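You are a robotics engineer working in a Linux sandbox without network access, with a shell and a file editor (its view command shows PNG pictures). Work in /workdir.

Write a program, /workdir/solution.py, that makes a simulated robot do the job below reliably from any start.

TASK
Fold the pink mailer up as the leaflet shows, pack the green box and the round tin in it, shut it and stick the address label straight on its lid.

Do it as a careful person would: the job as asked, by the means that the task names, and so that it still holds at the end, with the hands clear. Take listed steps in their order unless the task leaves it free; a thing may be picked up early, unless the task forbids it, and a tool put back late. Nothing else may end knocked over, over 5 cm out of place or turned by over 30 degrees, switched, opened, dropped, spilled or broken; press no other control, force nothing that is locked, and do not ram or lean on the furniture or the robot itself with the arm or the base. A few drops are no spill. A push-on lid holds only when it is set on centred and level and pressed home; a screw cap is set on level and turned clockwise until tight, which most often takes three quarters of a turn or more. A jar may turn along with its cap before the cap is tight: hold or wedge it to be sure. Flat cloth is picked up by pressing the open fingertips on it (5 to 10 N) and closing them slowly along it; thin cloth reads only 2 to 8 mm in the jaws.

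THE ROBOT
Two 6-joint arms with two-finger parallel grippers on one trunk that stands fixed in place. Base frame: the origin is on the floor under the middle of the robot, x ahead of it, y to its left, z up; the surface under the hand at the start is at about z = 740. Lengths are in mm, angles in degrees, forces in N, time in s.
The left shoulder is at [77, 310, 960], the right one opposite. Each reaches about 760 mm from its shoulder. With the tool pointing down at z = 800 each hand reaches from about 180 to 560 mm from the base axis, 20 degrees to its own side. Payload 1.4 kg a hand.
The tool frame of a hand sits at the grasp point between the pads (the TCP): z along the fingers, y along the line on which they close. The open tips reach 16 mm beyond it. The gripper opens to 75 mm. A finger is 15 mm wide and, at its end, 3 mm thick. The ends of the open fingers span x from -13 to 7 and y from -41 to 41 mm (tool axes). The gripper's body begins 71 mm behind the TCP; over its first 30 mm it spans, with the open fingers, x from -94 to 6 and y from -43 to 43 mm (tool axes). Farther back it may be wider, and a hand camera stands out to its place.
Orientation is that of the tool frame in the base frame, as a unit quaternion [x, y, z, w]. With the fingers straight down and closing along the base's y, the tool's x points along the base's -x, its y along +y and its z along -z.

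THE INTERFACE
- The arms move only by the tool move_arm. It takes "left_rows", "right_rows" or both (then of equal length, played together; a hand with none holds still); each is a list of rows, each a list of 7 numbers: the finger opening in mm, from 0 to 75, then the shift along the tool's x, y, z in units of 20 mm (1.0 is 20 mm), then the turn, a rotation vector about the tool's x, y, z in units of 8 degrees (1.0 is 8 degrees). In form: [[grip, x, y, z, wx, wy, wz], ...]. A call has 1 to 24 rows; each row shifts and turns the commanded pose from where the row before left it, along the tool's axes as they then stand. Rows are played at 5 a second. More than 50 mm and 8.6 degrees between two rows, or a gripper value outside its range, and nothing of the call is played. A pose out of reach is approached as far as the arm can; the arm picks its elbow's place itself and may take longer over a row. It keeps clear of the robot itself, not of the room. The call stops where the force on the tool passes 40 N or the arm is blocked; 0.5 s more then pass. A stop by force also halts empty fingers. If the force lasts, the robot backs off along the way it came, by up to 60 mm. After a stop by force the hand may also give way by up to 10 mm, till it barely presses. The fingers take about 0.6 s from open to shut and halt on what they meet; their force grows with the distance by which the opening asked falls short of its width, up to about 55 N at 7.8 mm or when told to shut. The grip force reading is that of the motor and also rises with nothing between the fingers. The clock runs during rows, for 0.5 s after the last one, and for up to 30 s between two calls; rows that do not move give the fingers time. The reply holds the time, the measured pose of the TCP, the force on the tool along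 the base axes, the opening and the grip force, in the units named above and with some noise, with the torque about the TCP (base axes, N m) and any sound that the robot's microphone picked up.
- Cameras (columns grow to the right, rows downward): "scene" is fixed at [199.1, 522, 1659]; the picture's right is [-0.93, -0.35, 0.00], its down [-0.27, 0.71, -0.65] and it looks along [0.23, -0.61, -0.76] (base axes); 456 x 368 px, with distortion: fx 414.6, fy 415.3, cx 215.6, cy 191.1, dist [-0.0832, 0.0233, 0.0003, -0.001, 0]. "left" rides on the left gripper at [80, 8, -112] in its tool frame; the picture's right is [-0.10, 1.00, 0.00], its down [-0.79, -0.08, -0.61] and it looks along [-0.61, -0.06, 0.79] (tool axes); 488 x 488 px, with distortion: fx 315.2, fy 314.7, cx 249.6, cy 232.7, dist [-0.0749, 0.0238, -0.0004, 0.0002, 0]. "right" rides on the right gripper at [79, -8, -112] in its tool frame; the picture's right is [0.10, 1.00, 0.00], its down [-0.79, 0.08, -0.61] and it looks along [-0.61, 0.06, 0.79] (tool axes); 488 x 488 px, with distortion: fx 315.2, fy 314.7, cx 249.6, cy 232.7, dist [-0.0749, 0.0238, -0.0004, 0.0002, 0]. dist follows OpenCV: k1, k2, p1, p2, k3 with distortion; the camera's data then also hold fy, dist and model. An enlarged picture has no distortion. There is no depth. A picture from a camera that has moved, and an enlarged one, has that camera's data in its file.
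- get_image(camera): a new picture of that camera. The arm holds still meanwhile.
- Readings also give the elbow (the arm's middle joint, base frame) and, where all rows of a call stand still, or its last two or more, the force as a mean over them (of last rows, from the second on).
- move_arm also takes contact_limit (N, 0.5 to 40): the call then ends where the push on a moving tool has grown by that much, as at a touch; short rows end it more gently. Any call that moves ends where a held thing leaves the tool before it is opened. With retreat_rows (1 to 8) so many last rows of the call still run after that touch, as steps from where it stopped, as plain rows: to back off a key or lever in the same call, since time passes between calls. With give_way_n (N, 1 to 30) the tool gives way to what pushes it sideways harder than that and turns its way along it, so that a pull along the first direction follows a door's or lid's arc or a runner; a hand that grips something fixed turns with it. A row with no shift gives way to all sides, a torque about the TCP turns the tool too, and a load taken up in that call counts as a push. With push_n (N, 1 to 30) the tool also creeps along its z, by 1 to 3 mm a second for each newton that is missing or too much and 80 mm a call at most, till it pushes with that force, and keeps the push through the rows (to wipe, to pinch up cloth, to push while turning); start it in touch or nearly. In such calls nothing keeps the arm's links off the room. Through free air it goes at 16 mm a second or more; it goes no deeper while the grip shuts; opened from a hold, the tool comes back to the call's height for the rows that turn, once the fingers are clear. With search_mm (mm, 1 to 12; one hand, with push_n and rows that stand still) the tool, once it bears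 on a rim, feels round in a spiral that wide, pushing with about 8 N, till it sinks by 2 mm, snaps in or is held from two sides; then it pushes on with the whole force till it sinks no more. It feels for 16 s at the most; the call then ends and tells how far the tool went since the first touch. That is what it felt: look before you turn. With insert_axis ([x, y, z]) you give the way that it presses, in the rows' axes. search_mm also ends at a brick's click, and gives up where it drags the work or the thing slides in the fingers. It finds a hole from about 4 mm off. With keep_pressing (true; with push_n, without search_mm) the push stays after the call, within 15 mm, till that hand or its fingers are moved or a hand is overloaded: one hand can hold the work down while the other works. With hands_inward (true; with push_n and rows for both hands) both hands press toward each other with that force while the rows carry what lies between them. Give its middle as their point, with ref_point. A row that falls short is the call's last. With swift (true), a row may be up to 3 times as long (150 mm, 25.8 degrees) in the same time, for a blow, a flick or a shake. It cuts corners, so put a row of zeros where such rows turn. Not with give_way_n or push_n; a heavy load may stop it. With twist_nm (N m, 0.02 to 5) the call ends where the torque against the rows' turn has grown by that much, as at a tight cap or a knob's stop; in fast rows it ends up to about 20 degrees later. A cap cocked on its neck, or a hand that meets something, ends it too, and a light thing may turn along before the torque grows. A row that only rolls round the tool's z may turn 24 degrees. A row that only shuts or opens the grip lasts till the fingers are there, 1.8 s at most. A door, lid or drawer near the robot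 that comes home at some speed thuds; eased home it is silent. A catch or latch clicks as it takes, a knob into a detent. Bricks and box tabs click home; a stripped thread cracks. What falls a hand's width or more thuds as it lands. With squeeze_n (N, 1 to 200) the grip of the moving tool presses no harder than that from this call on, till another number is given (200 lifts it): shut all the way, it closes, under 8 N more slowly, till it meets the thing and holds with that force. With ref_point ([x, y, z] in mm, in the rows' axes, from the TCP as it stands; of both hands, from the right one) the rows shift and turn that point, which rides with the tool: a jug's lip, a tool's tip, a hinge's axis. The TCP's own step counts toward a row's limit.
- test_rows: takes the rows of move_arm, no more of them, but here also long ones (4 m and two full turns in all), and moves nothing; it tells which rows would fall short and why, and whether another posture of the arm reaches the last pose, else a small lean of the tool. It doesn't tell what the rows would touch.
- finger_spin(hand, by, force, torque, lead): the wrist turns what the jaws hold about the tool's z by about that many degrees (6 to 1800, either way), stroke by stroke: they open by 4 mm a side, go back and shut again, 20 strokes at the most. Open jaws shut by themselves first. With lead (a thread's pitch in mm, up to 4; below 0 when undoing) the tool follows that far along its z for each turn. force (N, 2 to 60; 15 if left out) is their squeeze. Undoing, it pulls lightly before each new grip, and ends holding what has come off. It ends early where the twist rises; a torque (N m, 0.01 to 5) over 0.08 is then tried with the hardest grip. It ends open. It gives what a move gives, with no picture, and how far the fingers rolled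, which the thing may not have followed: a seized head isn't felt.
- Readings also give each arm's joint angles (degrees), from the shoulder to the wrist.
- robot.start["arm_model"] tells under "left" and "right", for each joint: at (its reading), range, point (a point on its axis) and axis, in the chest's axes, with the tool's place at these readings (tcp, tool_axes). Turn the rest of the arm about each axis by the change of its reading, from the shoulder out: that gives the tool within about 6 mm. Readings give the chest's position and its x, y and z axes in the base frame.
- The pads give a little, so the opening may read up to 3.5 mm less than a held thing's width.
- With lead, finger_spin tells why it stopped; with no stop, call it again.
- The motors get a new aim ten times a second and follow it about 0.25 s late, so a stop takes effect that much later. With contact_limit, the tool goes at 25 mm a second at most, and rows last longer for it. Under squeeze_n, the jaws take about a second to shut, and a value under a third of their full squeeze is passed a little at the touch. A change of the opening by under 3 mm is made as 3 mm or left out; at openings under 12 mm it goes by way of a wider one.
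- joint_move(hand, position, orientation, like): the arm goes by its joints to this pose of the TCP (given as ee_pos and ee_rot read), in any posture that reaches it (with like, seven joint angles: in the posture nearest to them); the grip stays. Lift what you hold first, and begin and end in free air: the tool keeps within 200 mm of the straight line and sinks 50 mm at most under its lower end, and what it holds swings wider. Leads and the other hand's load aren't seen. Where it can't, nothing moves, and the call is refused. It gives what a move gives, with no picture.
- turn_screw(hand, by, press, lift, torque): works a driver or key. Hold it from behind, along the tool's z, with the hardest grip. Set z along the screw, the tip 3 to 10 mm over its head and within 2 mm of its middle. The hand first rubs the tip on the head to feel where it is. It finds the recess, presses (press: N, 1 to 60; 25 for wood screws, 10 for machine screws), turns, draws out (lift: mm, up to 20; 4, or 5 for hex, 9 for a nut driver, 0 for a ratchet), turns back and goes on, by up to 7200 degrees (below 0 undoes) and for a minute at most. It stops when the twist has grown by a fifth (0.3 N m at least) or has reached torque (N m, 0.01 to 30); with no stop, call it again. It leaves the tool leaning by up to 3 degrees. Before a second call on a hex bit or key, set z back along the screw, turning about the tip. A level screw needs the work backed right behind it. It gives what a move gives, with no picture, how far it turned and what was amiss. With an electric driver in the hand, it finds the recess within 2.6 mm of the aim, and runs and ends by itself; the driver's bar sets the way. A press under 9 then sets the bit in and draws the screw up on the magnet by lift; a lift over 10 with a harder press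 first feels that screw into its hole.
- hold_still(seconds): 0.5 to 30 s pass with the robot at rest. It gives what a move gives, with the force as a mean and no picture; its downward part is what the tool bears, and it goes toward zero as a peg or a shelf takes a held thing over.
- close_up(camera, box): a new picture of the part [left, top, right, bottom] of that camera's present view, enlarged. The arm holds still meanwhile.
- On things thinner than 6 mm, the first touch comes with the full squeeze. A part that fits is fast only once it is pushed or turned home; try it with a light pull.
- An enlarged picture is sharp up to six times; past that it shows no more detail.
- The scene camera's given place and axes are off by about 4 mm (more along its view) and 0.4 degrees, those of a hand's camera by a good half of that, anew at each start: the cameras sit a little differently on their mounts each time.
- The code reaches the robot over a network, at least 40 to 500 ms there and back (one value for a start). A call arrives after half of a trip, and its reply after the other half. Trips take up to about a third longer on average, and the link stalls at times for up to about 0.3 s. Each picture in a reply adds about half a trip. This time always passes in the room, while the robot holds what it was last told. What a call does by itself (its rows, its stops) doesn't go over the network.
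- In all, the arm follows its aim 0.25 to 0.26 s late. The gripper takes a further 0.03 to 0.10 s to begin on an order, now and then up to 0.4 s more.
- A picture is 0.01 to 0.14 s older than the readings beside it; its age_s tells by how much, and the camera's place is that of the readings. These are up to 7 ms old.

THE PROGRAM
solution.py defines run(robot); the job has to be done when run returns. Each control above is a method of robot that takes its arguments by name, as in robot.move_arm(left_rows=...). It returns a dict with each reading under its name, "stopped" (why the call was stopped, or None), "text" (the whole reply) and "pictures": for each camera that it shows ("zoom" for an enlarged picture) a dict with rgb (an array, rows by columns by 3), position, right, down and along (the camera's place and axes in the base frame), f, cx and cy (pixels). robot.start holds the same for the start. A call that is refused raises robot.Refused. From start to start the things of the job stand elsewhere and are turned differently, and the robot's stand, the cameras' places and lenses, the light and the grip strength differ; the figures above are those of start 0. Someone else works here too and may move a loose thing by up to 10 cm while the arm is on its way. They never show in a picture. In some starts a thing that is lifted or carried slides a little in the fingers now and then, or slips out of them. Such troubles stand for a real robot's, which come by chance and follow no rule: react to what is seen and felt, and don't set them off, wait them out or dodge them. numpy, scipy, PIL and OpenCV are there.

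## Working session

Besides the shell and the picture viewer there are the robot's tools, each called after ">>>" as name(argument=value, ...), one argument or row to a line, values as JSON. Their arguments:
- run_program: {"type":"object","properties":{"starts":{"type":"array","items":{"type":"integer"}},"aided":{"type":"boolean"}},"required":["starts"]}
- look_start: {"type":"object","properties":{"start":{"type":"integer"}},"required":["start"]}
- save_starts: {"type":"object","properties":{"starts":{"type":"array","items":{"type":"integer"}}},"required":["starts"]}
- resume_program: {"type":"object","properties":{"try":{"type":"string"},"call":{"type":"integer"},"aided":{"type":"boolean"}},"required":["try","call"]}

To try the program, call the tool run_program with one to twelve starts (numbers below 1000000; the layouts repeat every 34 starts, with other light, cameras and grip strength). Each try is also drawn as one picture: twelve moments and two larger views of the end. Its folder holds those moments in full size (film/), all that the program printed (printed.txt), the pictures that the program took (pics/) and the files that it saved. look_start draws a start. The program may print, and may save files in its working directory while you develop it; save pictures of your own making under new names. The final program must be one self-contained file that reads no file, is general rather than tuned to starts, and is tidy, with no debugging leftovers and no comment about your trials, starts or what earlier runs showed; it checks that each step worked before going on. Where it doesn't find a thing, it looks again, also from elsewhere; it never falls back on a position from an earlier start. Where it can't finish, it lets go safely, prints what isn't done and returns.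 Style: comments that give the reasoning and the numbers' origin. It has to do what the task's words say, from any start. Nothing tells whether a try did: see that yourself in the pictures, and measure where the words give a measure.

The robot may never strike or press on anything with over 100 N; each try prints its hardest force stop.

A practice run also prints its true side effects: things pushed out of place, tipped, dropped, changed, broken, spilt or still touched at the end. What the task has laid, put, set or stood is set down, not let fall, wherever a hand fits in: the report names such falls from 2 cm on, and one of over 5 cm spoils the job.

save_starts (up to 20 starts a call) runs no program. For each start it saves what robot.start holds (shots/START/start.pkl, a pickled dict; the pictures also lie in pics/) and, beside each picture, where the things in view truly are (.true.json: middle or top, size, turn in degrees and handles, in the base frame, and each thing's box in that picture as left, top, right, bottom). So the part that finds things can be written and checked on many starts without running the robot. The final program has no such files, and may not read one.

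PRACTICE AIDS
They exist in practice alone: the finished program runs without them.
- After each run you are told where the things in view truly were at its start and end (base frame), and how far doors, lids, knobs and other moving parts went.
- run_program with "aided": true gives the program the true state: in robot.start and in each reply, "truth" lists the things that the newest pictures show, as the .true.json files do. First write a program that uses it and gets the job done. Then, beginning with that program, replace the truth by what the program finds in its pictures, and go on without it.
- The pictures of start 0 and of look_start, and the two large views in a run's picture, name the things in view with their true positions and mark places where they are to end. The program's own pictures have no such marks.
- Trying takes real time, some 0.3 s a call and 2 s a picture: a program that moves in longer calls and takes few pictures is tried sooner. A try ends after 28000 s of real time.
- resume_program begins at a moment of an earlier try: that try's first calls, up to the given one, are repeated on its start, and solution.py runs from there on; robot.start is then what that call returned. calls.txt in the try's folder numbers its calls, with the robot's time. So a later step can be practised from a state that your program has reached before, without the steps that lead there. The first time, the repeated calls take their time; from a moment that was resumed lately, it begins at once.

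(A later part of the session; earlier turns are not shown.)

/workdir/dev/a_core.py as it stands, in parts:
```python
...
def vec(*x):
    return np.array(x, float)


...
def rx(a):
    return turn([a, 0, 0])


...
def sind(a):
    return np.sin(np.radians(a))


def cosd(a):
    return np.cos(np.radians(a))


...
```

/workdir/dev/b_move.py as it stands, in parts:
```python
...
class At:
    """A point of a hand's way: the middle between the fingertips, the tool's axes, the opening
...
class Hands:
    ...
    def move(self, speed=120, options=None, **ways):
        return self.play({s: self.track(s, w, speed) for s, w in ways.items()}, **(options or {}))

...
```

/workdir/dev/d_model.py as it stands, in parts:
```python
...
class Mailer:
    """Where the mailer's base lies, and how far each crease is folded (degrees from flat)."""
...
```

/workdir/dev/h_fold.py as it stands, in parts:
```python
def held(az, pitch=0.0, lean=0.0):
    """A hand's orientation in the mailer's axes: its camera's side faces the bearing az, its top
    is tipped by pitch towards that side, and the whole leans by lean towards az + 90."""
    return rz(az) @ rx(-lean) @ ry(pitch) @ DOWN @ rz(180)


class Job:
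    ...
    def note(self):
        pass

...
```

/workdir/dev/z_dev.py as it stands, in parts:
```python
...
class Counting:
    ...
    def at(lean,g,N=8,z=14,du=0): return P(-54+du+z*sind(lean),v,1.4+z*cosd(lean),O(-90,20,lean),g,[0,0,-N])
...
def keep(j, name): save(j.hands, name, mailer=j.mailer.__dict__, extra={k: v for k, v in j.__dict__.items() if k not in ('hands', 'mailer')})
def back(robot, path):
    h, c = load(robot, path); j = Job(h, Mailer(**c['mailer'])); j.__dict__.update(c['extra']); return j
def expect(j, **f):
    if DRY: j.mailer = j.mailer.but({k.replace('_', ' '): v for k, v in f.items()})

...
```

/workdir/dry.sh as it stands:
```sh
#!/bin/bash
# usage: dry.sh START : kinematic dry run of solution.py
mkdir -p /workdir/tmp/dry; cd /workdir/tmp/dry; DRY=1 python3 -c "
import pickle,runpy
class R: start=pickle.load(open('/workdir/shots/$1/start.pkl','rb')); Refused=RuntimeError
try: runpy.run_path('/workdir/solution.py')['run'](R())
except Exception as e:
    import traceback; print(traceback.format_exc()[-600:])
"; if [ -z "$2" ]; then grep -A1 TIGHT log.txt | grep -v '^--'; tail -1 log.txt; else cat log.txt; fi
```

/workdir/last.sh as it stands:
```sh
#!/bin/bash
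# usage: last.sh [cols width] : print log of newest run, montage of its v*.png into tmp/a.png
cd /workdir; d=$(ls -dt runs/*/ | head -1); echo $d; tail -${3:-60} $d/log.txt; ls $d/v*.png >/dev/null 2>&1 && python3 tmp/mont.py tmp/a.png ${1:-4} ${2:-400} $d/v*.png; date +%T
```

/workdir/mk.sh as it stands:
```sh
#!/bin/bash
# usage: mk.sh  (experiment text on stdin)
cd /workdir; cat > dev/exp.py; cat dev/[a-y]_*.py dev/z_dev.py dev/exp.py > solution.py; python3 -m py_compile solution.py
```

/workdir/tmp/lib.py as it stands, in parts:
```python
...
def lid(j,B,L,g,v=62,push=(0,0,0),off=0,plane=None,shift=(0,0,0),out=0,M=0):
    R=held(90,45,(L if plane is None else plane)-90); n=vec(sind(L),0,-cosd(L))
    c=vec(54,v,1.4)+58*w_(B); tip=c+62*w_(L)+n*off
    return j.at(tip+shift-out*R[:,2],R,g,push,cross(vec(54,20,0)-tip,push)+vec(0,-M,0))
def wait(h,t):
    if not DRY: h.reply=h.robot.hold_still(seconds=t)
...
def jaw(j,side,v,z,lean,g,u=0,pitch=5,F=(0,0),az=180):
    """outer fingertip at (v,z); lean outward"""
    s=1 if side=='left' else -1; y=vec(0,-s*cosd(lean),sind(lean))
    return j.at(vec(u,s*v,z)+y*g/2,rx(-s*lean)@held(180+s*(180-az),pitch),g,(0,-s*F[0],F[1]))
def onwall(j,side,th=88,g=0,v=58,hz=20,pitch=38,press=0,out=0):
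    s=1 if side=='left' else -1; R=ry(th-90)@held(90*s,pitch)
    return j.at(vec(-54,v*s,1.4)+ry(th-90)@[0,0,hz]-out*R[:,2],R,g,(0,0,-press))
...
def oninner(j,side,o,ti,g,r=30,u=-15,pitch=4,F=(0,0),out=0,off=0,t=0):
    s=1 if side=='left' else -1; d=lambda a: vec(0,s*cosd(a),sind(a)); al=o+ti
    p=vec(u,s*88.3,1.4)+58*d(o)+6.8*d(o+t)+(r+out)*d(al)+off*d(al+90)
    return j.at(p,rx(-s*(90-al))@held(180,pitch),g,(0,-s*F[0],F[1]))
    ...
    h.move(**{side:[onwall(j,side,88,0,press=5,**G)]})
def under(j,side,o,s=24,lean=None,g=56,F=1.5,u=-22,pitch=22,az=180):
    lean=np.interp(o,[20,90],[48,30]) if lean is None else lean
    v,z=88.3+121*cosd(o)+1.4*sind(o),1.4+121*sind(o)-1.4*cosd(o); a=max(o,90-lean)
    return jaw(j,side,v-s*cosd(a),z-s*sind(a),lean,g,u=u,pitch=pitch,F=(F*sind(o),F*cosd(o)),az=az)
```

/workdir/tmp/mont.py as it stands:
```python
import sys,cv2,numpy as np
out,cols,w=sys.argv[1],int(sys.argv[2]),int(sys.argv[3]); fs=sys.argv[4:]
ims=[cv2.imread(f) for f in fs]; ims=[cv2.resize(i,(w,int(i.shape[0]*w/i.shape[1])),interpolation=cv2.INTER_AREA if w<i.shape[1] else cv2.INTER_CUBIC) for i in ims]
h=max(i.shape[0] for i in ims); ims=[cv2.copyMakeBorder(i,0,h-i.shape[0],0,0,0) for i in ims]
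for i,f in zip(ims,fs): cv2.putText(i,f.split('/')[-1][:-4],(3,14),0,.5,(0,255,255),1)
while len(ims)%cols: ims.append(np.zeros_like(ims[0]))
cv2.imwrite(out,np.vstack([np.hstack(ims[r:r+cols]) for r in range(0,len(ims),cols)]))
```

```bash
cd /workdir; ./last.sh 5 320 200
```

```text
runs/053_start5/
#124 243.7 R at [ -71.9 -118.1   16.2] d [3.2 1.7 0.5] r [-0.  -0.6  0.3] F [ 2.3  2.1 -1.3] 
#125   >> M[313.0, -22.0, 742.0] 2.0 tilt 0 Rfe=-10 Lfe=-7 F=91 Lt=1 Rbe=80 Lbe=4
    NEAR L left front ear:-2 
#126 245.7 R at [ -32.9 -112.    15.3] d [-1.4  4.4  0.2] r [ 0.5 -0.2  0.8] F [-4.9 -1.5  1.7] 
#127   >> M[313.0, -22.0, 741.0] 3.0 tilt 0 Rfe=61 Lfe=-7 F=91 Rbe=80 Lt=1 Lbe=4
    NEAR L left front ear:-1 
#128 247.9 R at [-31.6 -56.   15.5] d [-7.1  4.   0.4] r [0.2 1.6 0.8] F [ 1.9 -0.2  0. ] 
#129   >> M[313.0, -22.0, 742.0] 2.0 tilt 0 Rfe=157 Lfe=-7 F=91 Rbe=80 Lt=1 B=68 Lbe=4
    NEAR L left front ear:-2 
#131 258.8 R at [ -20.6 -149.3   97.1] d [-0.6  0.7 -2.9] r [-0.4  0.2  0.3] F [ 0.1  0.7 -2.1] 
#132   >> M[312.0, -22.0, 742.0] 2.0 tilt 0 Lfe=-7 F=90 Lt=1 Rfe=93 Rbe=80 Lbe=4
#133 260.6 L at [-12.9  64.2  26.1] d [-1.5  1.   2.7] r [0.2 1.4 0.5] F [-4.2  1.6  0.7] w 2.2 g 51.0 
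#134 261.6 L at [-58.3  59.7  24.2] d [-3.6  1.7  2.8] r [0.3 1.8 0.3] F [ 1.4 -0.9  4.9] w 2.2 g 50.8 
#135   >> M[347.0, -22.0, 742.0] -3.0 tilt 0 Lfe=-7 F=89 Lt=1 Rfe=93 Lbe=4 Rbe=80
SAVED s1 call 135
    TIGHT body 4 arms 99 real 162
    ! right hand out of reach, approached as far as the arm can: row 17 (row 17: the arm would meet the robot's body; short by 22.0 mm and 0.0 degrees)
#136 265.9 L at [-54.5  59.9  52. ] d [0.2 1.9 0.6] r [0.3 1.7 0.4] F [ 0.3 -0.1 -1.1] w 2.2 g 50.6 
#136 265.9 R at [ -20.2 -207.4   78. ] d [ 1.8  1.4 46.1] r [-0.2 -0.9  0.6] F [0.8 0.5 0.9] w 55.9 g 0.1 
    TIGHT body 6 arms 99 real 208
    ! right hand out of reach, approached as far as the arm can: row 2 (row 2: the arm would meet the robot's body; short by 10.0 mm and 0.0 degrees)
#139 268.5 R at [ -20.2 -203.    72.8] d [  1.8 -32.3  44.9] r [-0.2 -1.   0.8] F [-0.2 -0.7  1.4] w 55.9 g 0.1 
#142   >> M[345.0, -23.0, 755.0] -3.0 tilt 14 Lfe=-7 F=76 Lt=1 Ro=1 Lbe=4 Rfe=93 B=68
#143 272.3 L at [-55.4  59.   24.1] d [-0.7  1.   2.7] r [0.3 0.2 0.3] F [-0.1  1.2  6.6] w 2.2 g 51.3 
#144   >> M[348.0, -24.0, 742.0] -3.0 tilt 0 Lfe=-7 F=88 Lt=1 Lbe=4 Ro=1 B=68 Rfe=93
    NEAR L left front ear:-2 
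    TIGHT body 7 arms 62 real 68
#145 276.2 R at [-21.  -56.2 116.8] d [1.  5.8 4.4] r [ 1.6 -0.7  0.9] F [-2.1 -1.5  0. ] w 55.9 g 0.0 
#146   >> M[348.0, -24.0, 742.0] -3.0 tilt 0 Lfe=-7 F=88 Lt=1 Rfe=93 Rbe=80 Lbe=4 B=68
    NEAR L left front ear:-2 
#148 282.7 R at [ -24.6 -195.    89.6] d [-2.6  0.9 -1.5] r [0.2 0.5 0.1] F [ 0.7  1.1 -1.9] w 49.9 g 0.0 
#149   >> M[348.0, -24.0, 742.0] -3.0 tilt 0 Lfe=-7 F=88 Lt=1 Lbe=4 Ro=1 Rfe=93 B=68
SAVED s2 call 149
#150 286.1 L at [ 38.3 170.1 189.6] d [-1.7  0.1 -0.4] r [ 0.1 -0.1 -0.1] F [-5.  -1.4 -2.6] w 30.0 g 0.1 
#151   >> M[348.0, -24.0, 741.0] -3.0 tilt 0 Ro=1 Lw=4 Rfe=93 Rbe=80 Lbe=4 tuck=-1 Lt=1
#152 288.6 L at [107.7  62.5 115.9] d [0.3 0.5 3.4] r [ 0.1 -0.3 -0.1] F [-2.4  1.2  1. ] w 59.8 g 0.1 
#153   >> M[348.0, -24.0, 741.0] -3.0 tilt 0 Lw=4 tuck=-1 Lbe=4 B=68 Ro=1 Rfe=93 Rbe=80
#154 290.5 L at [ 84.2  62.3 117.4] d [-1.1  0.3  0.3] r [-0.3  0.4  0.2] F [ 0.4  0.  -0.5] w 2.1 g 51.2 
#155   >> M[359.0, -24.0, 742.0] -3.0 tilt 0 Lw=4 lid=7 tuck=1 Lbe=4 B=77 Rfe=92 Rbe=80
    NEAR L lid:-1 tuck:-2 left wing:-2 
#156 291.9 L at [ 73.4  63.5 116.7] d [13.7  1.5 -3.6] r [ 0.2 -3.   0.3] F [ 5.8 -0.1  5.6] w 2.1 g 51.5 
#157   >> M[357.0, -24.0, 742.0] -2.0 tilt 0 Lw=4 tuck=1 Lbe=4 B=84 Rfe=92
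SAVED s3 call 157
16:12:05
```

```bash
cd /workdir; python3 - <<'E'
s=open('tmp/lib.py').read()
s=s.replace("u=-22,pitch=22,az=180):\n","u=-10,pitch=None,az=180):\n    pitch=np.interp(o,[20,70],[10,24]) if pitch is None else pitch\n")
open('tmp/lib.py','w').write(s)
E
cat tmp/lib.py - <<'E' | ./mk.sh
def run(robot):
    j=back(robot,'053_start5/s1'); h=j.hands
    m=j.mailer; j.mailer=Mailer(m.origin+[0,0,30],m.R,m.folds); up=onwall(j,'left',88,0); j.mailer=m
    w=under(j,'right',11,F=0); out=m.R@vec(0,-38,4)
    h.move(left=[up],right=[At(w.tip+out+[0,0,70],w.R,56),At(w.tip+out)]); h.move(right=[w],speed=60); j.note()
    h.move(left=[onwall(j,'left',88,0),onwall(j,'left',88,0,press=5)],speed=50); j.note(right_outer=11)
    h.move(right=[under(j,'right',o) for o in range(20,95,12)],speed=90); j.note(right_outer=90); wait(h,3)
    h.move(right=[under(j,'right',o,F=0) for o in (75,60,45,38)]+[jaw(j,'right',215,75,40,50,u=-10,pitch=18)]); expect(j,right_outer=50); j.look(); keep(j,'s2')
    h.move(left=[onwall(j,'left',86,30),onwall(j,'left',86,30,out=90),j.at((40,170,190))]); j.look()
    B=j.mailer.folds['back']
    h.move(left=[lid(j,B,B,60,plane=88,shift=(8,0,0),out=80),lid(j,B,B,60,plane=88,shift=(8,0,0))])
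    h.move(left=[lid(j,B+6,B+6,30,plane=84),lid(j,B+14,B+14,0),lid(j,B+14,B+14,0)],options=dict(squeeze_n=200)); j.note()
    h.move(left=[lid(j,92,92,0,push=(0,0,-7))],speed=50); expect(j,back=90); j.look(); keep(j,'s3')
E
./dry.sh 5
```

```text
    TIGHT label 2
#136 l [-54.7  58.   51.4] q [ 41.  13. 138.  -3.  61. -43.] r [ -10.  -208.8   31.9] q [-12.  28. 137.   9.  46.  -6.]
    TIGHT label -1
#137 r [ -10.  -170.8   27.9] q [ -4.  28. 141.  -3.  47.   6.]
    TIGHT label 4
#139 r [-10.  -62.1 112.4] q [ 32.  -1. 141.  -1.  84.  42.]
SAVED s3 call 144
```

```bash
cd /workdir; sed -i 's/u=-10,pitch=None/u=-22,pitch=None/; s/\[20,70\],\[10,24\]/[20,70],[15,24]/' tmp/lib.py; cp dev/exp.py tmp/e.py; python3 - <<'E'
s=open('/workdir/tmp/e.py').read(); s=s[s.index('def run('):].replace('u=-10,pitch=18','u=-22,pitch=18'); open('/workdir/tmp/e.py','w').write(s)
E
cat tmp/lib.py tmp/e.py | ./mk.sh; ./dry.sh 5
```

```text
SAVED s3 call 144
```

>>> resume_program(
  try="runs/053_start5",
  call=135,
  aided=true,
)

```text
start 5: the program ran to its end; ended at 288 s after 17 calls; force stops 0; side effects: mo mailer lid is still touched; mo mailer left dust is still touched; picture: runs/054_start5/film.png
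truly, at the start (base frame, mm): pink mailer middle [338.0, -79.0, 741.0], turned -88.0 degrees; green box middle [502.0, 187.0, 749.0], turned -137.0 degrees; pink mailer inside top [342.0, -79.0, 743.0], turned -88.0 degrees; round tin middle [325.0, 218.0, 748.0], turned -100.0 degrees; address label middle [443.0, -295.0, 815.0], turned -103.0 degrees; pink mailer left front ear middle [252.0, 26.0, 741.0], turned to -0.0 degrees (shut 90.0, open 0.0); pink mailer left wall top middle [332.0, 70.0, 741.0], turned to 0.0 degrees (shut 90.0, open 0.0); pink mailer left inner wall middle [331.0, 102.0, 741.0], turned to 0.0 degrees (shut 90.0, open 0.0); pink mailer left outer wall middle [333.0, 38.0, 741.0], turned to -0.0 degrees (shut 90.0, open 0.0); pink mailer right front ear middle [260.0, -191.0, 741.0], turned to -0.0 degrees (shut 90.0, open 0.0); pink mailer right outer wall middle [342.0, -197.0, 741.0], turned to -0.0 degrees (shut 90.0, open 0.0); pink mailer front wall middle [255.0, -82.0, 741.0], turned to 0.0 degrees (shut 90.0, open 0.0); pink mailer right wall top middle [343.0, -229.0, 741.0], turned to 0.0 degrees (shut 90.0, open 0.0); pink mailer left back ear middle [415.0, 32.0, 741.0], turned to 0.0 degrees (shut 90.0, open 0.0); pink mailer right inner wall middle [344.0, -261.0, 741.0], turned to 0.0 degrees (shut 90.0, open 0.0); pink mailer right back ear middle [423.0, -185.0, 741.0], turned to 0.0 degrees (shut 90.0, open 0.0)
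truly, at the end (base frame, mm): pink mailer middle [346.0, -23.0, 742.0], turned -91.0 degrees; green box middle [502.0, 187.0, 749.0], turned -137.0 degrees; pink mailer inside top [350.0, -23.0, 743.0], turned -91.0 degrees; round tin middle [325.0, 218.0, 748.0], turned -100.0 degrees; address label middle [443.0, -295.0, 815.0], turned -103.0 degrees; pink mailer left lid wing middle [404.0, 74.0, 852.0], turned to 1.6 degrees (shut 90.0, open 0.0); pink mailer right inner wall middle [342.0, -175.0, 809.0], turned to 1.4 degrees (shut 90.0, open 0.0); pink mailer lid middle [402.0, -24.0, 852.0], turned to 3.0 degrees (shut 90.0, open 0.0); pink mailer right wall top middle [342.0, -154.0, 786.0], turned to 1.3 degrees (shut 90.0, open 0.0); pink mailer tuck flap middle [401.0, -24.0, 930.0], turned to 1.1 degrees (shut 90.0, open 0.0); pink mailer left back ear middle [402.0, 84.0, 769.0], turned to 4.5 degrees (shut 90.0, open 0.0); pink mailer back wall middle [401.0, -24.0, 771.0], turned to 87.3 degrees (shut 90.0, open 0.0); pink mailer right outer wall middle [343.0, -132.0, 763.0], turned to 45.7 degrees (shut 90.0, open 0.0); pink mailer right lid wing middle [400.0, -123.0, 853.0], turned to 0.0 degrees (shut 90.0, open 0.0); pink mailer right front ear middle [311.0, -106.0, 771.0], turned to 92.5 degrees (shut 90.0, open 0.0); pink mailer left outer wall middle [348.0, 94.0, 742.0], turned to 0.4 degrees (shut 90.0, open 0.0)
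truly, parts that move: pink mailer left front ear turns from 90 (shut) to 0 (open) degrees: -0 at the start, -7 to -0 on the way, -7 at the end; pink mailer left wall top turns from 90 (shut) to 0 (open) degrees: 0 at the start, 0 to 0.9 on the way, 0.8 at the end; pink mailer left inner wall turns from 90 (shut) to 0 (open) degrees: 0 at the start, 0 to 0.4 on the way, 0.4 at the end; pink mailer left outer wall turns from 90 (shut) to 0 (open) degrees: -0 at the start, -0 to 0.5 on the way, 0.4 at the end; pink mailer right front ear turns from 90 (shut) to 0 (open) degrees: -0 at the start, -10 to 156.7 on the way, 92.5 at the end; pink mailer right outer wall turns from 90 (shut) to 0 (open) degrees: -0 at the start, -0 to 90 on the way, 45.7 at the end; pink mailer front wall turns from 90 (shut) to 0 (open) degrees: 0 at the start, 0 to 90.7 on the way, 89 at the end; pink mailer right wall top turns from 90 (shut) to 0 (open) degrees: 0 at the start, 0 to 6.4 on the way, 1.3 at the end
```

```bash
cd /workdir; ./last.sh 5 320 200
```

```text
runs/054_start5/
#136 266.1 L at [-54.9  59.8  51.8] d [-0.2  1.8  0.4] r [0.3 1.7 0.3] F [0.6 0.1 0.1] w 2.2 g 51.3 
#136 266.1 R at [ -19.4 -206.9   33.5] d [2.6 1.9 1.6] r [-0.2 -0.9  0.6] F [-0.6  0.7  2.4] w 55.9 g 0.1 
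#137 267.5 R at [ -16.8 -173.1   26.3] d [ 5.2 -2.3 -1.5] r [-1.3 -0.9 -0.1] F [ 2.8 -2.5 -1.2] w 56.0 g 0.3 
#138   >> M[346.0, -20.0, 754.0] -2.0 tilt 13 Ri=1 Lfe=-7 Rt=1 F=77 Ro=3 Rfe=93 Lt=1 Rbe=80 Lbe=4
#139 269.3 L at [-55.1  60.9  24.1] d [-0.4  2.9  2.7] r [0.4 1.3 0.5] F [1.3 0.3 5.1] w 2.2 g 50.5 
#140   >> M[348.0, -22.0, 741.0] -2.0 tilt 0 Ri=3 Lfe=-7 Rt=4 F=89 Ro=7 Rfe=93 Lt=1 Rbe=80 Lbe=4
    NEAR L left front ear:-1 
#141 272.9 R at [-19.5 -59.4 114.5] d [2.5 2.7 2.1] r [ 0.7 -1.2  0.5] F [-3.4 -6.4 -1.5] w 55.9 g 0.1 
#142   >> M[348.0, -22.0, 742.0] -2.0 tilt 0 Lfe=-7 Ri=6 F=89 Rt=6 Rfe=93 Lt=1 Ro=90 Rbe=90 Lbe=4
    NEAR L left front ear:-1 
#144 279.3 R at [ -23.4 -192.8   89.7] d [-1.4  3.  -1.4] r [-0.1 -0.   0.5] F [-3.8  3.9 -1.8] w 49.9 g 0.0 
#145   >> M[348.0, -22.0, 742.0] -2.0 tilt 0 Lfe=-7 Ri=1 F=89 Rt=1 Lt=1 Lbe=4 Ro=48 Rfe=93 B=68
SAVED s2 call 145
#146 282.7 L at [ 43.2 170.2 190.1] d [3.2 0.2 0.1] r [-0.2  1.2  0.5] F [-6.   0.4 -2.1] w 30.0 g 0.1 
#147   >> M[348.0, -22.0, 741.0] -2.0 tilt 0 Ri=1 Rt=1 Ro=48 Lw=4 Rfe=93 Rbe=80 Lbe=4 tuck=-1 Lt=1
#148 285.1 L at [110.4  64.3 114.3] d [2.9 2.3 1.9] r [-0.3  1.  -0. ] F [-3.1  1.5  0.6] w 59.8 g 0.1 
#149 286.3 L at [ 75.6  63.9 117.9] d [ 4.3  1.9 -2.3] r [-0.1  1.3  0.5] F [-0.7 -0.2 -0.1] w 2.3 g 50.9 
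#150   >> M[347.0, -23.0, 742.0] -2.0 tilt 0 Lw=2 Ri=1 lid=3 Rt=1 tuck=1 Lbe=4 B=77 Ro=48 Rfe=92 Rbe=80
    NEAR L lid:0 tuck:-2 left wing:-1 
#151 287.7 L at [ 51.7  65.6 116.8] d [ 1.9  3.6 -4.6] r [0.2 2.1 0.5] F [ 6.3 -2.4  5.4] w 2.3 g 50.7 
#152   >> M[346.0, -23.0, 742.0] -1.0 tilt 0 Lw=2 Ri=1 lid=3 Rt=1 tuck=1 Lbe=4 B=87 Ro=46 Rfe=92
SAVED s3 call 152
16:15:34
```

```bash
cd /workdir; cat tmp/lib.py - <<'E' | ./mk.sh
def run(robot):
    j=back(robot,'054_start5/s3'); h=j.hands
    S=lambda v,z,lean,g,F=(0,0),u=-14,pitch=22: jaw(j,'right',v,z,lean,g,u=u,pitch=pitch,F=F)
    h.move(right=[S(205,32,38,50,u=-22,pitch=17),S(160,62,38,50,u=-22,pitch=20),S(125,70,38,50,(1.5,0))],speed=80); j.note(right_outer=90)
    h.move(right=[S(105,58,38,50,(2,0)),S(91,46,38,50,(2,-2))],speed=50); j.note(right_inner=70)
    h.move(right=[S(91,42,15,46,(1,-3)),S(91,32,0,38,(0,-3))],speed=50); j.note()
    h.move(right=[S(91,24,0,26,(0,-3)),S(90,20,0,18,(0,-3))],speed=40); j.note()
    h.move(right=[j.at((-14,-85,18),grip=0,push=(0,0,-3))]*5,options=dict(squeeze_n=8)); j.note()
    h.move(right=[j.at((-14,-85,18),grip=0,push=(0,0,-25))],speed=30); j.note()
    h.move(right=[j.at((-14,-85,18),grip=0,push=(0,0,-25))]*4,options=dict(squeeze_n=20)); j.note()
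    h.move(right=[j.at((-14,-85,18),rx(-20)@held(180,22),grip=0,push=(0,0,-10))],options=dict(squeeze_n=50)); j.note()
    h.move(right=[j.at((-14,-85,22),held(180,22),grip=0),j.at((-14,-85,22),grip=45)],options=dict(squeeze_n=200)); j.note()
E
./dry.sh 5
```

```text
    TIGHT body -18 arms 50 real 64
#158 r [-14. -85.  18.] q [ 42.  28. 133.  15. 106.  38.]
    TIGHT body -18 arms 73 real 64
#159 r [-14. -85.  18.] q [ 42.  28. 133.  15. 106.  38.]
    TIGHT body -11 arms 0 real 15
#160 r [-14. -85.  18.] q [ 50.  36. 113.  30. 120.  45.]
    TIGHT body 15 arms 3 real 20
#161 r [-14. -85.  22.] q [ 42.  21. 129.  10. 109.  38.]
    NEAR R right inner:-10 
```

```bash
cd /workdir; cat tmp/lib.py - <<'E' | ./mk.sh
def run(robot):
    j=back(robot,'054_start5/s3'); h=j.hands
    S=lambda v,z,lean,g,F=(0,0),u=-10,pitch=22: jaw(j,'right',v,z,lean,g,u=u,pitch=pitch,F=F)
    h.move(right=[S(205,32,38,50,u=-22,pitch=17),S(160,62,38,50,u=-22,pitch=20),S(125,70,38,50,(1.5,0))],speed=80); j.note(right_outer=90)
    h.move(right=[S(105,58,38,50,(2,0)),S(91,46,38,50,(2,-2))],speed=50); j.note(right_inner=70)
    h.move(right=[S(91,42,15,46,(1,-3)),S(91,32,0,38,(0,-3))],speed=50); j.note()
    h.move(right=[S(91,24,0,26,(0,-3)),S(90,20,0,18,(0,-3))],speed=40); j.note()
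    h.move(right=[j.at((-10,-85,18),grip=0,push=(0,0,-3))]*5,options=dict(squeeze_n=6)); j.note()
    h.move(right=[j.at((-10,-85,14),grip=0,push=(0,0,-13))],speed=30); j.note()
    h.move(right=[j.at((-10,-85,14),grip=0,push=(0,0,-13))]*4,options=dict(squeeze_n=50)); j.note()
    h.move(right=[j.at((-10,-85,16),rx(-10)@held(180,22),grip=0,push=(0,0,-8))]); j.note()
    h.move(right=[j.at((-10,-85,20),held(180,22),grip=0),j.at((-10,-85,20),grip=45)],options=dict(squeeze_n=200)); j.note()
E
./dry.sh 5
```

```text
    TIGHT body 5 arms 49 real 63
#158 r [-10. -85.  14.] q [ 41.  26. 131.  12. 107.  37.]
    TIGHT body 5 arms 55 real 63
#159 r [-10. -85.  14.] q [ 41.  26. 131.  12. 107.  37.]
    TIGHT body 12 arms 16 real 30
#160 r [-10. -85.  16.] q [ 46.  30. 122.  20. 115.  40.]
    NEAR R right inner:-8 
```

>>> resume_program(
  try="runs/054_start5",
  call=152,
  aided=true,
)

```text
start 5: the program ran to its end; ended at 312 s after 24 calls; force stops 0; side effects: mo mailer right front ear is still touched; mo mailer lid is still touched; mo mailer left dust is still touched; mo mailer right roll is still touched; mo mailer right inner is still touched; picture: runs/055_start5/film.png
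truly, at the start (base frame, mm): pink mailer middle [338.0, -79.0, 741.0], turned -88.0 degrees; green box middle [502.0, 187.0, 749.0], turned -137.0 degrees; pink mailer inside top [342.0, -79.0, 743.0], turned -88.0 degrees; round tin middle [325.0, 218.0, 748.0], turned -100.0 degrees; address label middle [443.0, -295.0, 815.0], turned -103.0 degrees; pink mailer left front ear middle [252.0, 26.0, 741.0], turned to -0.0 degrees (shut 90.0, open 0.0); pink mailer left wall top middle [332.0, 70.0, 741.0], turned to 0.0 degrees (shut 90.0, open 0.0); pink mailer left inner wall middle [331.0, 102.0, 741.0], turned to 0.0 degrees (shut 90.0, open 0.0); pink mailer left outer wall middle [333.0, 38.0, 741.0], turned to -0.0 degrees (shut 90.0, open 0.0); pink mailer right front ear middle [260.0, -191.0, 741.0], turned to -0.0 degrees (shut 90.0, open 0.0); pink mailer right outer wall middle [342.0, -197.0, 741.0], turned to -0.0 degrees (shut 90.0, open 0.0); pink mailer front wall middle [255.0, -82.0, 741.0], turned to 0.0 degrees (shut 90.0, open 0.0); pink mailer right wall top middle [343.0, -229.0, 741.0], turned to 0.0 degrees (shut 90.0, open 0.0); pink mailer left back ear middle [415.0, 32.0, 741.0], turned to 0.0 degrees (shut 90.0, open 0.0); pink mailer right inner wall middle [344.0, -261.0, 741.0], turned to 0.0 degrees (shut 90.0, open 0.0); pink mailer right back ear middle [423.0, -185.0, 741.0], turned to 0.0 degrees (shut 90.0, open 0.0)
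truly, at the end (base frame, mm): pink mailer middle [352.0, -17.0, 742.0], turned -91.0 degrees; green box middle [502.0, 187.0, 749.0], turned -137.0 degrees; pink mailer inside top [356.0, -17.0, 743.0], turned -91.0 degrees; round tin middle [325.0, 218.0, 748.0], turned -100.0 degrees; address label middle [443.0, -295.0, 815.0], turned -103.0 degrees; pink mailer right wall top middle [350.0, -144.0, 789.0], turned to 35.0 degrees (shut 90.0, open 0.0); pink mailer left lid wing middle [408.0, 80.0, 853.0], turned to 1.9 degrees (shut 90.0, open 0.0); pink mailer right outer wall middle [350.0, -125.0, 764.0], turned to 49.4 degrees (shut 90.0, open 0.0); pink mailer right front ear middle [319.0, -103.0, 771.0], turned to 88.3 degrees (shut 90.0, open 0.0); pink mailer right inner wall middle [350.0, -141.0, 821.0], turned to 12.8 degrees (shut 90.0, open 0.0); pink mailer right back ear middle [382.0, -105.0, 770.0], turned to 84.1 degrees (shut 90.0, open 0.0); pink mailer lid middle [408.0, -18.0, 852.0], turned to 3.5 degrees (shut 90.0, open 0.0); pink mailer right lid wing middle [406.0, -116.0, 852.0], turned to 0.0 degrees (shut 90.0, open 0.0); pink mailer tuck flap middle [406.0, -18.0, 930.0], turned to 1.0 degrees (shut 90.0, open 0.0); pink mailer left back ear middle [407.0, 90.0, 770.0], turned to 4.5 degrees (shut 90.0, open 0.0); pink mailer front wall middle [296.0, -17.0, 770.0], turned to 86.4 degrees (shut 90.0, open 0.0)
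truly, parts that move: pink mailer left front ear turns from 90 (shut) to 0 (open) degrees: -0 at the start, -7 to -0 on the way, -7 at the end; pink mailer left wall top turns from 90 (shut) to 0 (open) degrees: 0 at the start, 0 to 0.9 on the way, 0.8 at the end; pink mailer left inner wall turns from 90 (shut) to 0 (open) degrees: 0 at the start, 0 to 0.4 on the way, 0.4 at the end; pink mailer left outer wall turns from 90 (shut) to 0 (open) degrees: -0 at the start, -0 to 0.5 on the way, 0.4 at the end; pink mailer right front ear turns from 90 (shut) to 0 (open) degrees: -0 at the start, -0 to 100.4 on the way, 88.3 at the end; pink mailer right outer wall turns from 90 (shut) to 0 (open) degrees: -0 at the start, -0 to 90.9 on the way, 49.4 at the end; pink mailer front wall turns from 90 (shut) to 0 (open) degrees: 0 at the start, 0 to 89.4 on the way, 86.4 at the end; pink mailer right wall top turns from 90 (shut) to 0 (open) degrees: 0 at the start, 0 to 35 on the way, 35 at the end
```

```bash
cd /workdir; ./last.sh 5 320 200
```

```text
runs/055_start5/
#153 290.6 R at [ -13.2 -102.1   83. ] d [-3.2  3.2 -2.4] r [0.5 0.3 1. ] F [-4.  -2.4  0.7] w 49.9 g 0.1 
#154   >> M[345.0, -23.0, 742.0] -1.0 tilt 0 Lw=2 Rt=1 Ro=65 Rfe=92 lid=3 Rbe=86 tuck=1 Lbe=4 B=87
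    NEAR L lid:0 tuck:-2 left wing:-2 
#155 292.4 R at [ -5.9 -63.3  80.6] d [ 4.1  8.  19.2] r [ 3.7 -1.1  1. ] F [ -9.4 -15.4  20.4] w 49.4 g 0.1 
#156   >> M[350.0, -18.0, 741.0] -1.0 tilt 0 Lw=3 Rt=13 Ro=91 Rfe=100 lid=4 Rbe=103 tuck=1 Lbe=4 F=86
    NEAR L lid:-0 tuck:-2 left wing:-2 
#157 294.6 R at [ -4.7 -63.   63.3] d [ 5.3  9.  31.3] r [ 0.7 -1.8  1.3] F [-8.5 -3.4 26.6] w 38.4 g 1.4 
#158   >> M[350.0, -17.0, 741.0] -1.0 tilt 0 Ri=1 Lw=3 Rt=12 Rfe=93 Ro=91 Rbe=94 lid=3 F=86 tuck=1 Lbe=4
    NEAR L lid:-2 tuck:-2 left wing:-2 
#159 296.0 R at [ -4.5 -87.7  46.5] d [ 5.5 -6.7 26.5] r [-2.8 -1.8  0.5] F [-5.2 -3.5 25.5] w 18.5 g 3.1 
#160   >> M[350.0, -17.0, 742.0] -1.0 tilt 0 Rt=14 Lw=3 Ri=3 Ro=77 Rfe=88 Rbe=88 lid=3 tuck=1 Lbe=4 F=86
    NEAR L lid:-2 tuck:-2 left wing:-2 
    NEAR R right inner:1 
    ! stopped in row 5 (right hand): the held thing left the tool; the commanded pose is now the measured one
#161 298.1 R at [ -4.2 -84.5  51.4] d [ 5.8  0.5 33.4] r [-1.  -1.8  0.4] F [-0.1 -0.1  0.4] w 2.9 g 21.4 stopped in row 5 (right hand): the held thing left the tool; the commanded pose is now the measured one
#164   >> M[351.0, -19.0, 743.0] -1.0 tilt 0 Rt=1 Lw=3 Ri=1 Rfe=91 Ro=90 Rbe=90 lid=3 tuck=1 F=85 Lbe=4
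    NEAR L lid:0 tuck:-2 left wing:-2 
    NEAR R right inner:-2 
    TIGHT body 2 arms 49 real 67
    ! right hand out of reach, approached as far as the arm can: row 7 (row 7: the arm would meet the robot's body; short by 10.0 mm and 1.0 degrees)
#165 301.9 R at [ -8.3 -83.   43.4] d [ 1.7  2.  29.4] r [0.  0.6 0.4] F [-2.4 -4.6 33.6] w 2.9 g 20.9 
#168   >> M[352.0, -18.0, 742.0] -1.0 tilt 0 Rt=1 Lw=2 Ri=1 Rfe=91 Ro=90 Rbe=90 lid=3 tuck=1 F=85 Lbe=4
    NEAR L lid:-0 tuck:-3 left wing:-2 
    NEAR R right inner:-4 
    TIGHT body 3 arms 50 real 67
    ! right hand out of reach, approached as far as the arm can: row 6 (row 6: the arm would meet the robot's body; short by 9.0 mm and 1.0 degrees)
#169 305.6 R at [ -8.1 -83.1  43. ] d [ 1.9  1.9 29. ] r [0.2 0.1 0.1] F [-2.1 -3.8 33.3] w 2.9 g 20.8 
#172   >> M[352.0, -18.0, 742.0] -1.0 tilt 0 Rt=1 Lw=2 Ri=1 Rfe=91 Ro=90 Rbe=90 lid=4 tuck=1 F=85 Lbe=4
    NEAR L lid:-0 tuck:-3 left wing:-2 
    NEAR R right inner:-3 
#173 309.4 R at [ -5.1 -82.6  45.2] d [ 4.9  2.4 29.2] r [ 0.1 -1.4  0.5] F [-5.6 -4.4 26.6] w 3.2 g 50.8 
#174   >> M[352.0, -17.0, 742.0] -1.0 tilt 0 Rt=13 Lw=2 Ri=-2 Rfe=91 Ro=90 Rbe=91 lid=4 tuck=1 F=87 Lbe=4
    NEAR L lid:-1 tuck:-3 left wing:-2 
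    NEAR R right inner:-3 
#175 312.0 R at [ -3.3 -99.4  33.8] d [  6.7 -14.4  13.8] r [-4.1 -2.1 -0.6] F [-0.7 -1.8  9.7] w 45.0 g 2.4 
#176   >> M[352.0, -17.0, 742.0] -1.0 tilt 0 Rt=35 Lw=2 Ro=49 Rfe=88 Ri=13 Rbe=84 lid=4 tuck=1 Lbe=4 F=86
    NEAR L lid:-1 tuck:-2 left wing:-1 
    NEAR R right inner:-0 
16:21:02
```

View /workdir/tmp/a.png

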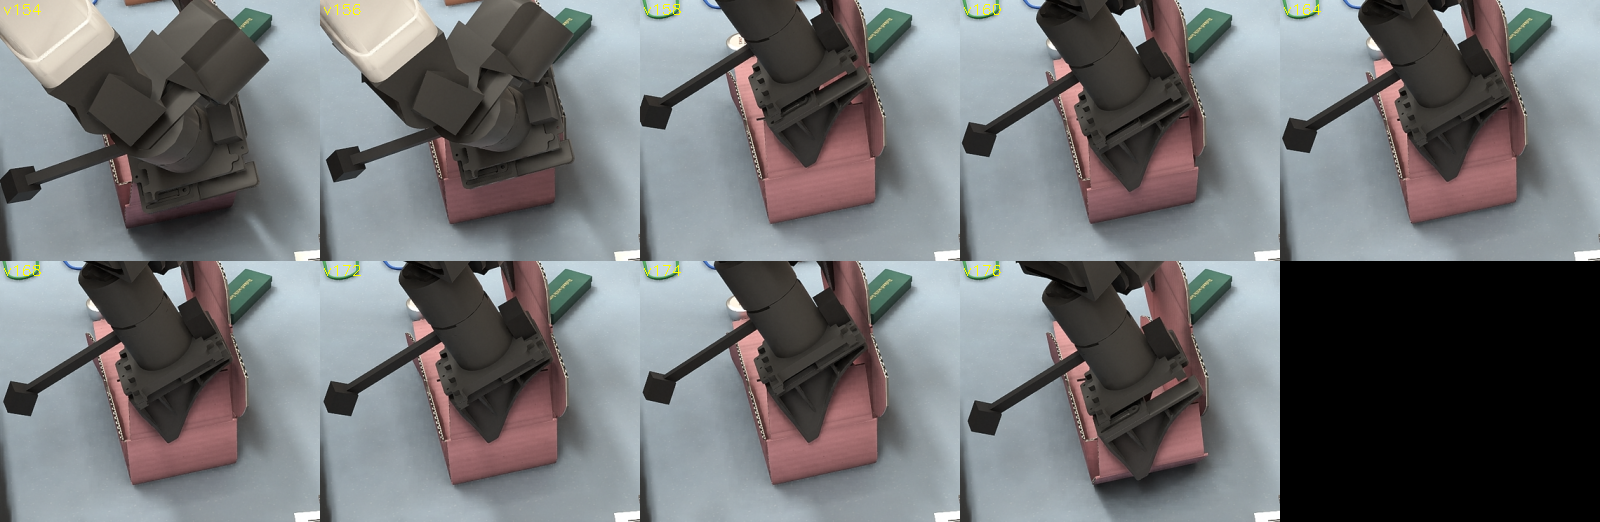

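```bash
cd /workdir; cat >> tmp/lib.py <<'E'
def tgrip(j,side,o,t,g,F=0,rho=2.5,out=0,u=-33,pitch=6):
    return oninner(j,side,o,t,g,r=rho-6.8,u=u,pitch=pitch,F=(-F*sind(o),-F*cosd(o)),out=out,t=t)
def upper(j,side,v,z,lean,g,F=(0,0),u=-30,pitch=8):
    return jaw(j,side,v+g*cosd(lean),z-g*sind(lean),lean,g,u=u,pitch=pitch,F=F)
E
cat tmp/lib.py - <<'E' | ./mk.sh
def run(robot):
    j=back(robot,'054_start5/s3'); h=j.hands; s='right'
    G=lambda *a,**k: tgrip(j,s,*a,**k); U=lambda *a,**k: upper(j,s,*a,**k)
    h.move(right=[G(46,0,40,out=80,pitch=12),G(46,0,30,pitch=10)],speed=80); j.note()
    h.move(right=[G(46,0,0,pitch=10)]*4,options=dict(squeeze_n=30)); j.note()
    h.move(right=[G(35,35,0,3),G(20,70,0,4)],speed=60); j.note(right_outer=20,right_top=70)
    h.move(right=[G(3,100,0,6),G(0,112,0,10)],speed=60); j.note(right_outer=0,right_top=112); wait(h,3)
    h.move(right=[G(10,80,0,2),G(18,62,0),G(18,62,30),G(18,62,30,out=85)],options=dict(squeeze_n=200)); expect(j,right_outer=20,right_top=62); j.look(); keep(j,'s4')
    h.move(right=[U(175,105,25,36,pitch=14),U(168,62,30,40,pitch=14),U(138,58,30,40,(1,0),pitch=12),U(112,69,28,40,(2,-1)),U(79,69.5,25,40,(1,-2.5)),U(56,60,22,40,(0.5,-3))],speed=70); j.note(right_outer=90,right_top=90)
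    h.move(right=[U(57,47,15,35,(-1,-3)),U(64,31,6,27,(-1,-3))],speed=40); j.note(right_inner=60)
    h.move(right=[U(72,22,0,18,(0,-3))],speed=40); j.note(right_inner=78)
    h.move(right=[j.at((-30,-85,20),grip=0,push=(0,0,-3))]*5,options=dict(squeeze_n=15)); j.note(right_inner=90)
    h.move(right=[j.at((-30,-85,20),grip=40)],options=dict(squeeze_n=200)); j.note()
E
./dry.sh 5
```

```text
    NEAR R tuck:-21 
```

```bash
cd /workdir; ./dry.sh 5 all
```

```text
#153 r [ -33.  -130.3   44.9] q [  7.  19. 146.  -6.  53.  17.]
    NEAR L lid:-1 tuck:-2 left wing:-2 
#154 r [ -33.  -130.3   44.9] q [  7.  19. 146.  -6.  53.  17.]
    NEAR L lid:-1 tuck:-2 left wing:-2 
    NEAR R right inner:-4 
#155 r [ -33.  -142.8   23.7] q [ 29.  23. 128.  24.  99.  27.]
    NEAR L lid:-1 tuck:-2 left wing:-2 
    NEAR R right inner:-3 
#156 r [ -33.  -145.4    3.7] q [ 39.  38. 114.  34. 113.  39.]
    NEAR L lid:-1 tuck:-2 left wing:-2 
    NEAR R lid:-23 tuck:-23 right wing:1 right inner:-3 
#157 r [ -33.  -158.7  105.5] q [ 21.   6. 126.  37.  87.  20.]
SAVED s4 call 157
#158 r [-30.  -74.5  52.5] q [ 29.  17. 132.  12.  80.  31.]
    NEAR L lid:-1 tuck:-2 left wing:-2 
#159 r [-30.  -77.4  29.6] q [ 37.  24. 123.  22.  96.  35.]
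    NEAR L lid:-1 tuck:-2 left wing:-2 
    NEAR R tuck:-17 
#160 r [-30. -81.  22.] q [ 39.  28. 119.  25. 100.  37.]
    NEAR L lid:-1 tuck:-2 left wing:-2 
    NEAR R tuck:-21 
#161 r [-30. -85.  20.] q [ 38.  28. 120.  25. 100.  36.]
    NEAR L lid:-1 tuck:-2 left wing:-2 
    NEAR R tuck:-21 right outer:-1 right top:-1 right inner:-1 
#162 r [-30. -85.  20.] q [ 38.  27. 120.  25.  99.  36.]
    NEAR L lid:-1 tuck:-2 left wing:-2 
    NEAR R tuck:-21 
```

```bash
cd /workdir; sed -i 's/out=0,u=-33,pitch=6/out=0,u=-24,pitch=17/; s/F=(0,0),u=-30,pitch=8/F=(0,0),u=-16,pitch=21/' tmp/lib.py
cat tmp/lib.py - <<'E' | ./mk.sh
def run(robot):
    j=back(robot,'054_start5/s3'); h=j.hands; s='right'
    G=lambda *a,**k: tgrip(j,s,*a,**k); U=lambda *a,**k: upper(j,s,*a,**k)
    h.move(right=[G(46,0,40,out=80),G(46,0,30)],speed=80); j.note()
    h.move(right=[G(46,0,0)]*4,options=dict(squeeze_n=30)); j.note()
    h.move(right=[G(35,35,0,3),G(20,70,0,4)],speed=60); j.note(right_outer=20,right_top=70)
    h.move(right=[G(3,100,0,6),G(0,110,0,7)],speed=60); j.note(right_outer=0,right_top=112); wait(h,3)
    h.move(right=[G(10,80,0,2),G(18,62,0),G(18,62,30),G(18,62,30,out=85)],options=dict(squeeze_n=200)); expect(j,right_outer=20,right_top=62); j.look(); keep(j,'s4')
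    h.move(right=[U(175,105,25,36,u=-22,pitch=16),U(168,62,30,40,u=-22,pitch=16),U(138,58,30,40,(1,0),u=-22,pitch=16),U(112,69,28,40,(2,-1)),U(79,69.5,25,40,(1,-2.5)),U(56,60,22,40,(0.5,-3))],speed=70); j.note(right_outer=90,right_top=90)
    h.move(right=[U(57,47,15,35,(-1,-3)),U(64,31,6,27,(-1,-3))],speed=40); j.note(right_inner=60)
    h.move(right=[U(72,22,0,18,(0,-3))],speed=40); j.note(right_inner=78)
    h.move(right=[j.at((-16,-85,20),grip=0,push=(0,0,-3))]*5,options=dict(squeeze_n=15)); j.note(right_inner=90)
    h.move(right=[j.at((-16,-85,20),grip=40)],options=dict(squeeze_n=200)); j.note()
E
./dry.sh 5 all | grep -v 'NEAR L'
```

```text
#153 r [ -24.  -130.3   44.9] q [  7.  17. 152. -19.  56.  23.]
#154 r [ -24.  -130.3   44.9] q [  7.  17. 152. -19.  56.  23.]
    NEAR R right inner:-4 
#155 r [ -24.  -142.8   23.7] q [ 32.  17. 137.  13. 104.  29.]
    NEAR R right inner:-3 
    TIGHT body 14 arms 44 real 65
#156 r [ -24.  -145.4    3.7] q [ 42.  31. 124.  23. 118.  37.]
    NEAR R right inner:-5 
#157 r [ -24.  -158.7  105.5] q [ 23.  -2. 135.  26.  92.  23.]
SAVED s4 call 157
#158 r [-16.  -74.5  52.5] q [ 32.  12. 141.  -2.  89.  36.]
#159 r [-16.  -77.4  29.6] q [ 40.  19. 132.   9. 104.  37.]
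#160 r [-16. -81.  22.] q [ 42.  23. 129.  12. 108.  39.]
#161 r [-16. -85.  20.] q [ 42.  23. 129.  11. 108.  38.]
    NEAR R right front ear:1 right outer:-3 right top:-3 right inner:-3 
#162 r [-16. -85.  20.] q [ 42.  22. 129.  11. 108.  38.]
```

>>> resume_program(
  try="runs/054_start5",
  call=152,
  aided=true,
)

```text
start 5: the program ran to its end; ended at 313 s after 21 calls; force stops 0; side effects: mo mailer lid is still touched; mo mailer left dust is still touched; mo mailer right inner is still touched; mo mailer right front ear is still touched; picture: runs/056_start5/film.png
truly, at the start (base frame, mm): pink mailer middle [338.0, -79.0, 741.0], turned -88.0 degrees; green box middle [502.0, 187.0, 749.0], turned -137.0 degrees; pink mailer inside top [342.0, -79.0, 743.0], turned -88.0 degrees; round tin middle [325.0, 218.0, 748.0], turned -100.0 degrees; address label middle [443.0, -295.0, 815.0], turned -103.0 degrees; pink mailer left front ear middle [252.0, 26.0, 741.0], turned to -0.0 degrees (shut 90.0, open 0.0); pink mailer left wall top middle [332.0, 70.0, 741.0], turned to 0.0 degrees (shut 90.0, open 0.0); pink mailer left inner wall middle [331.0, 102.0, 741.0], turned to 0.0 degrees (shut 90.0, open 0.0); pink mailer left outer wall middle [333.0, 38.0, 741.0], turned to -0.0 degrees (shut 90.0, open 0.0); pink mailer right front ear middle [260.0, -191.0, 741.0], turned to -0.0 degrees (shut 90.0, open 0.0); pink mailer right outer wall middle [342.0, -197.0, 741.0], turned to -0.0 degrees (shut 90.0, open 0.0); pink mailer front wall middle [255.0, -82.0, 741.0], turned to 0.0 degrees (shut 90.0, open 0.0); pink mailer right wall top middle [343.0, -229.0, 741.0], turned to 0.0 degrees (shut 90.0, open 0.0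); pink mailer left back ear middle [415.0, 32.0, 741.0], turned to 0.0 degrees (shut 90.0, open 0.0); pink mailer right inner wall middle [344.0, -261.0, 741.0], turned to 0.0 degrees (shut 90.0, open 0.0); pink mailer right back ear middle [423.0, -185.0, 741.0], turned to 0.0 degrees (shut 90.0, open 0.0)
truly, at the end (base frame, mm): pink mailer middle [345.0, -21.0, 741.0], turned -92.0 degrees; green box middle [502.0, 187.0, 749.0], turned -137.0 degrees; pink mailer inside top [349.0, -22.0, 743.0], turned -92.0 degrees; address label middle [443.0, -295.0, 815.0], turned -103.0 degrees; pink mailer left lid wing middle [404.0, 75.0, 852.0], turned to 2.1 degrees (shut 90.0, open 0.0); pink mailer right front ear middle [298.0, -87.0, 772.0], turned to 139.9 degrees (shut 90.0, open 0.0); pink mailer right inner wall middle [341.0, -135.0, 755.0], turned to 5.7 degrees (shut 90.0, open 0.0); pink mailer right outer wall middle [341.0, -139.0, 742.0], turned to 0.2 degrees (shut 90.0, open 0.0); pink mailer right back ear middle [374.0, -105.0, 770.0], turned to 95.2 degrees (shut 90.0, open 0.0); pink mailer right wall top middle [340.0, -164.0, 743.0], turned to 152.9 degrees (shut 90.0, open 0.0); pink mailer lid middle [401.0, -23.0, 852.0], turned to 2.9 degrees (shut 90.0, open 0.0); pink mailer front wall middle [285.0, -19.0, 770.0], turned to 78.1 degrees (shut 90.0, open 0.0); pink mailer tuck flap middle [402.0, -23.0, 930.0], turned to -1.4 degrees (shut 90.0, open 0.0); pink mailer left back ear middle [402.0, 85.0, 769.0], turned to 4.5 degrees (shut 90.0, open 0.0); pink mailer right lid wing middle [398.0, -121.0, 852.0], turned to 0.0 degrees (shut 90.0, open 0.0); pink mailer back wall middle [400.0, -23.0, 771.0], turned to 87.4 degrees (shut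 90.0, open 0.0)
truly, parts that move: pink mailer left front ear turns from 90 (shut) to 0 (open) degrees: -0 at the start, -0 to -0 on the way, -0 at the end; pink mailer left wall top turns from 90 (shut) to 0 (open) degrees: 0 at the start, 0 to 0 on the way, 0 at the end; pink mailer left inner wall turns from 90 (shut) to 0 (open) degrees: 0 at the start, 0 to 0 on the way, 0 at the end; pink mailer left outer wall turns from 90 (shut) to 0 (open) degrees: -0 at the start, -0 to 0.4 on the way, 0.4 at the end; pink mailer right front ear turns from 90 (shut) to 0 (open) degrees: -0 at the start, -0 to 139.9 on the way, 139.9 at the end; pink mailer right outer wall turns from 90 (shut) to 0 (open) degrees: -0 at the start, -0 to 48.5 on the way, 0.2 at the end; pink mailer front wall turns from 90 (shut) to 0 (open) degrees: 0 at the start, 0 to 86.3 on the way, 78.1 at the end; pink mailer right wall top turns from 90 (shut) to 0 (open) degrees: 0 at the start, -1.5 to 155.8 on the way, 152.9 at the end
```

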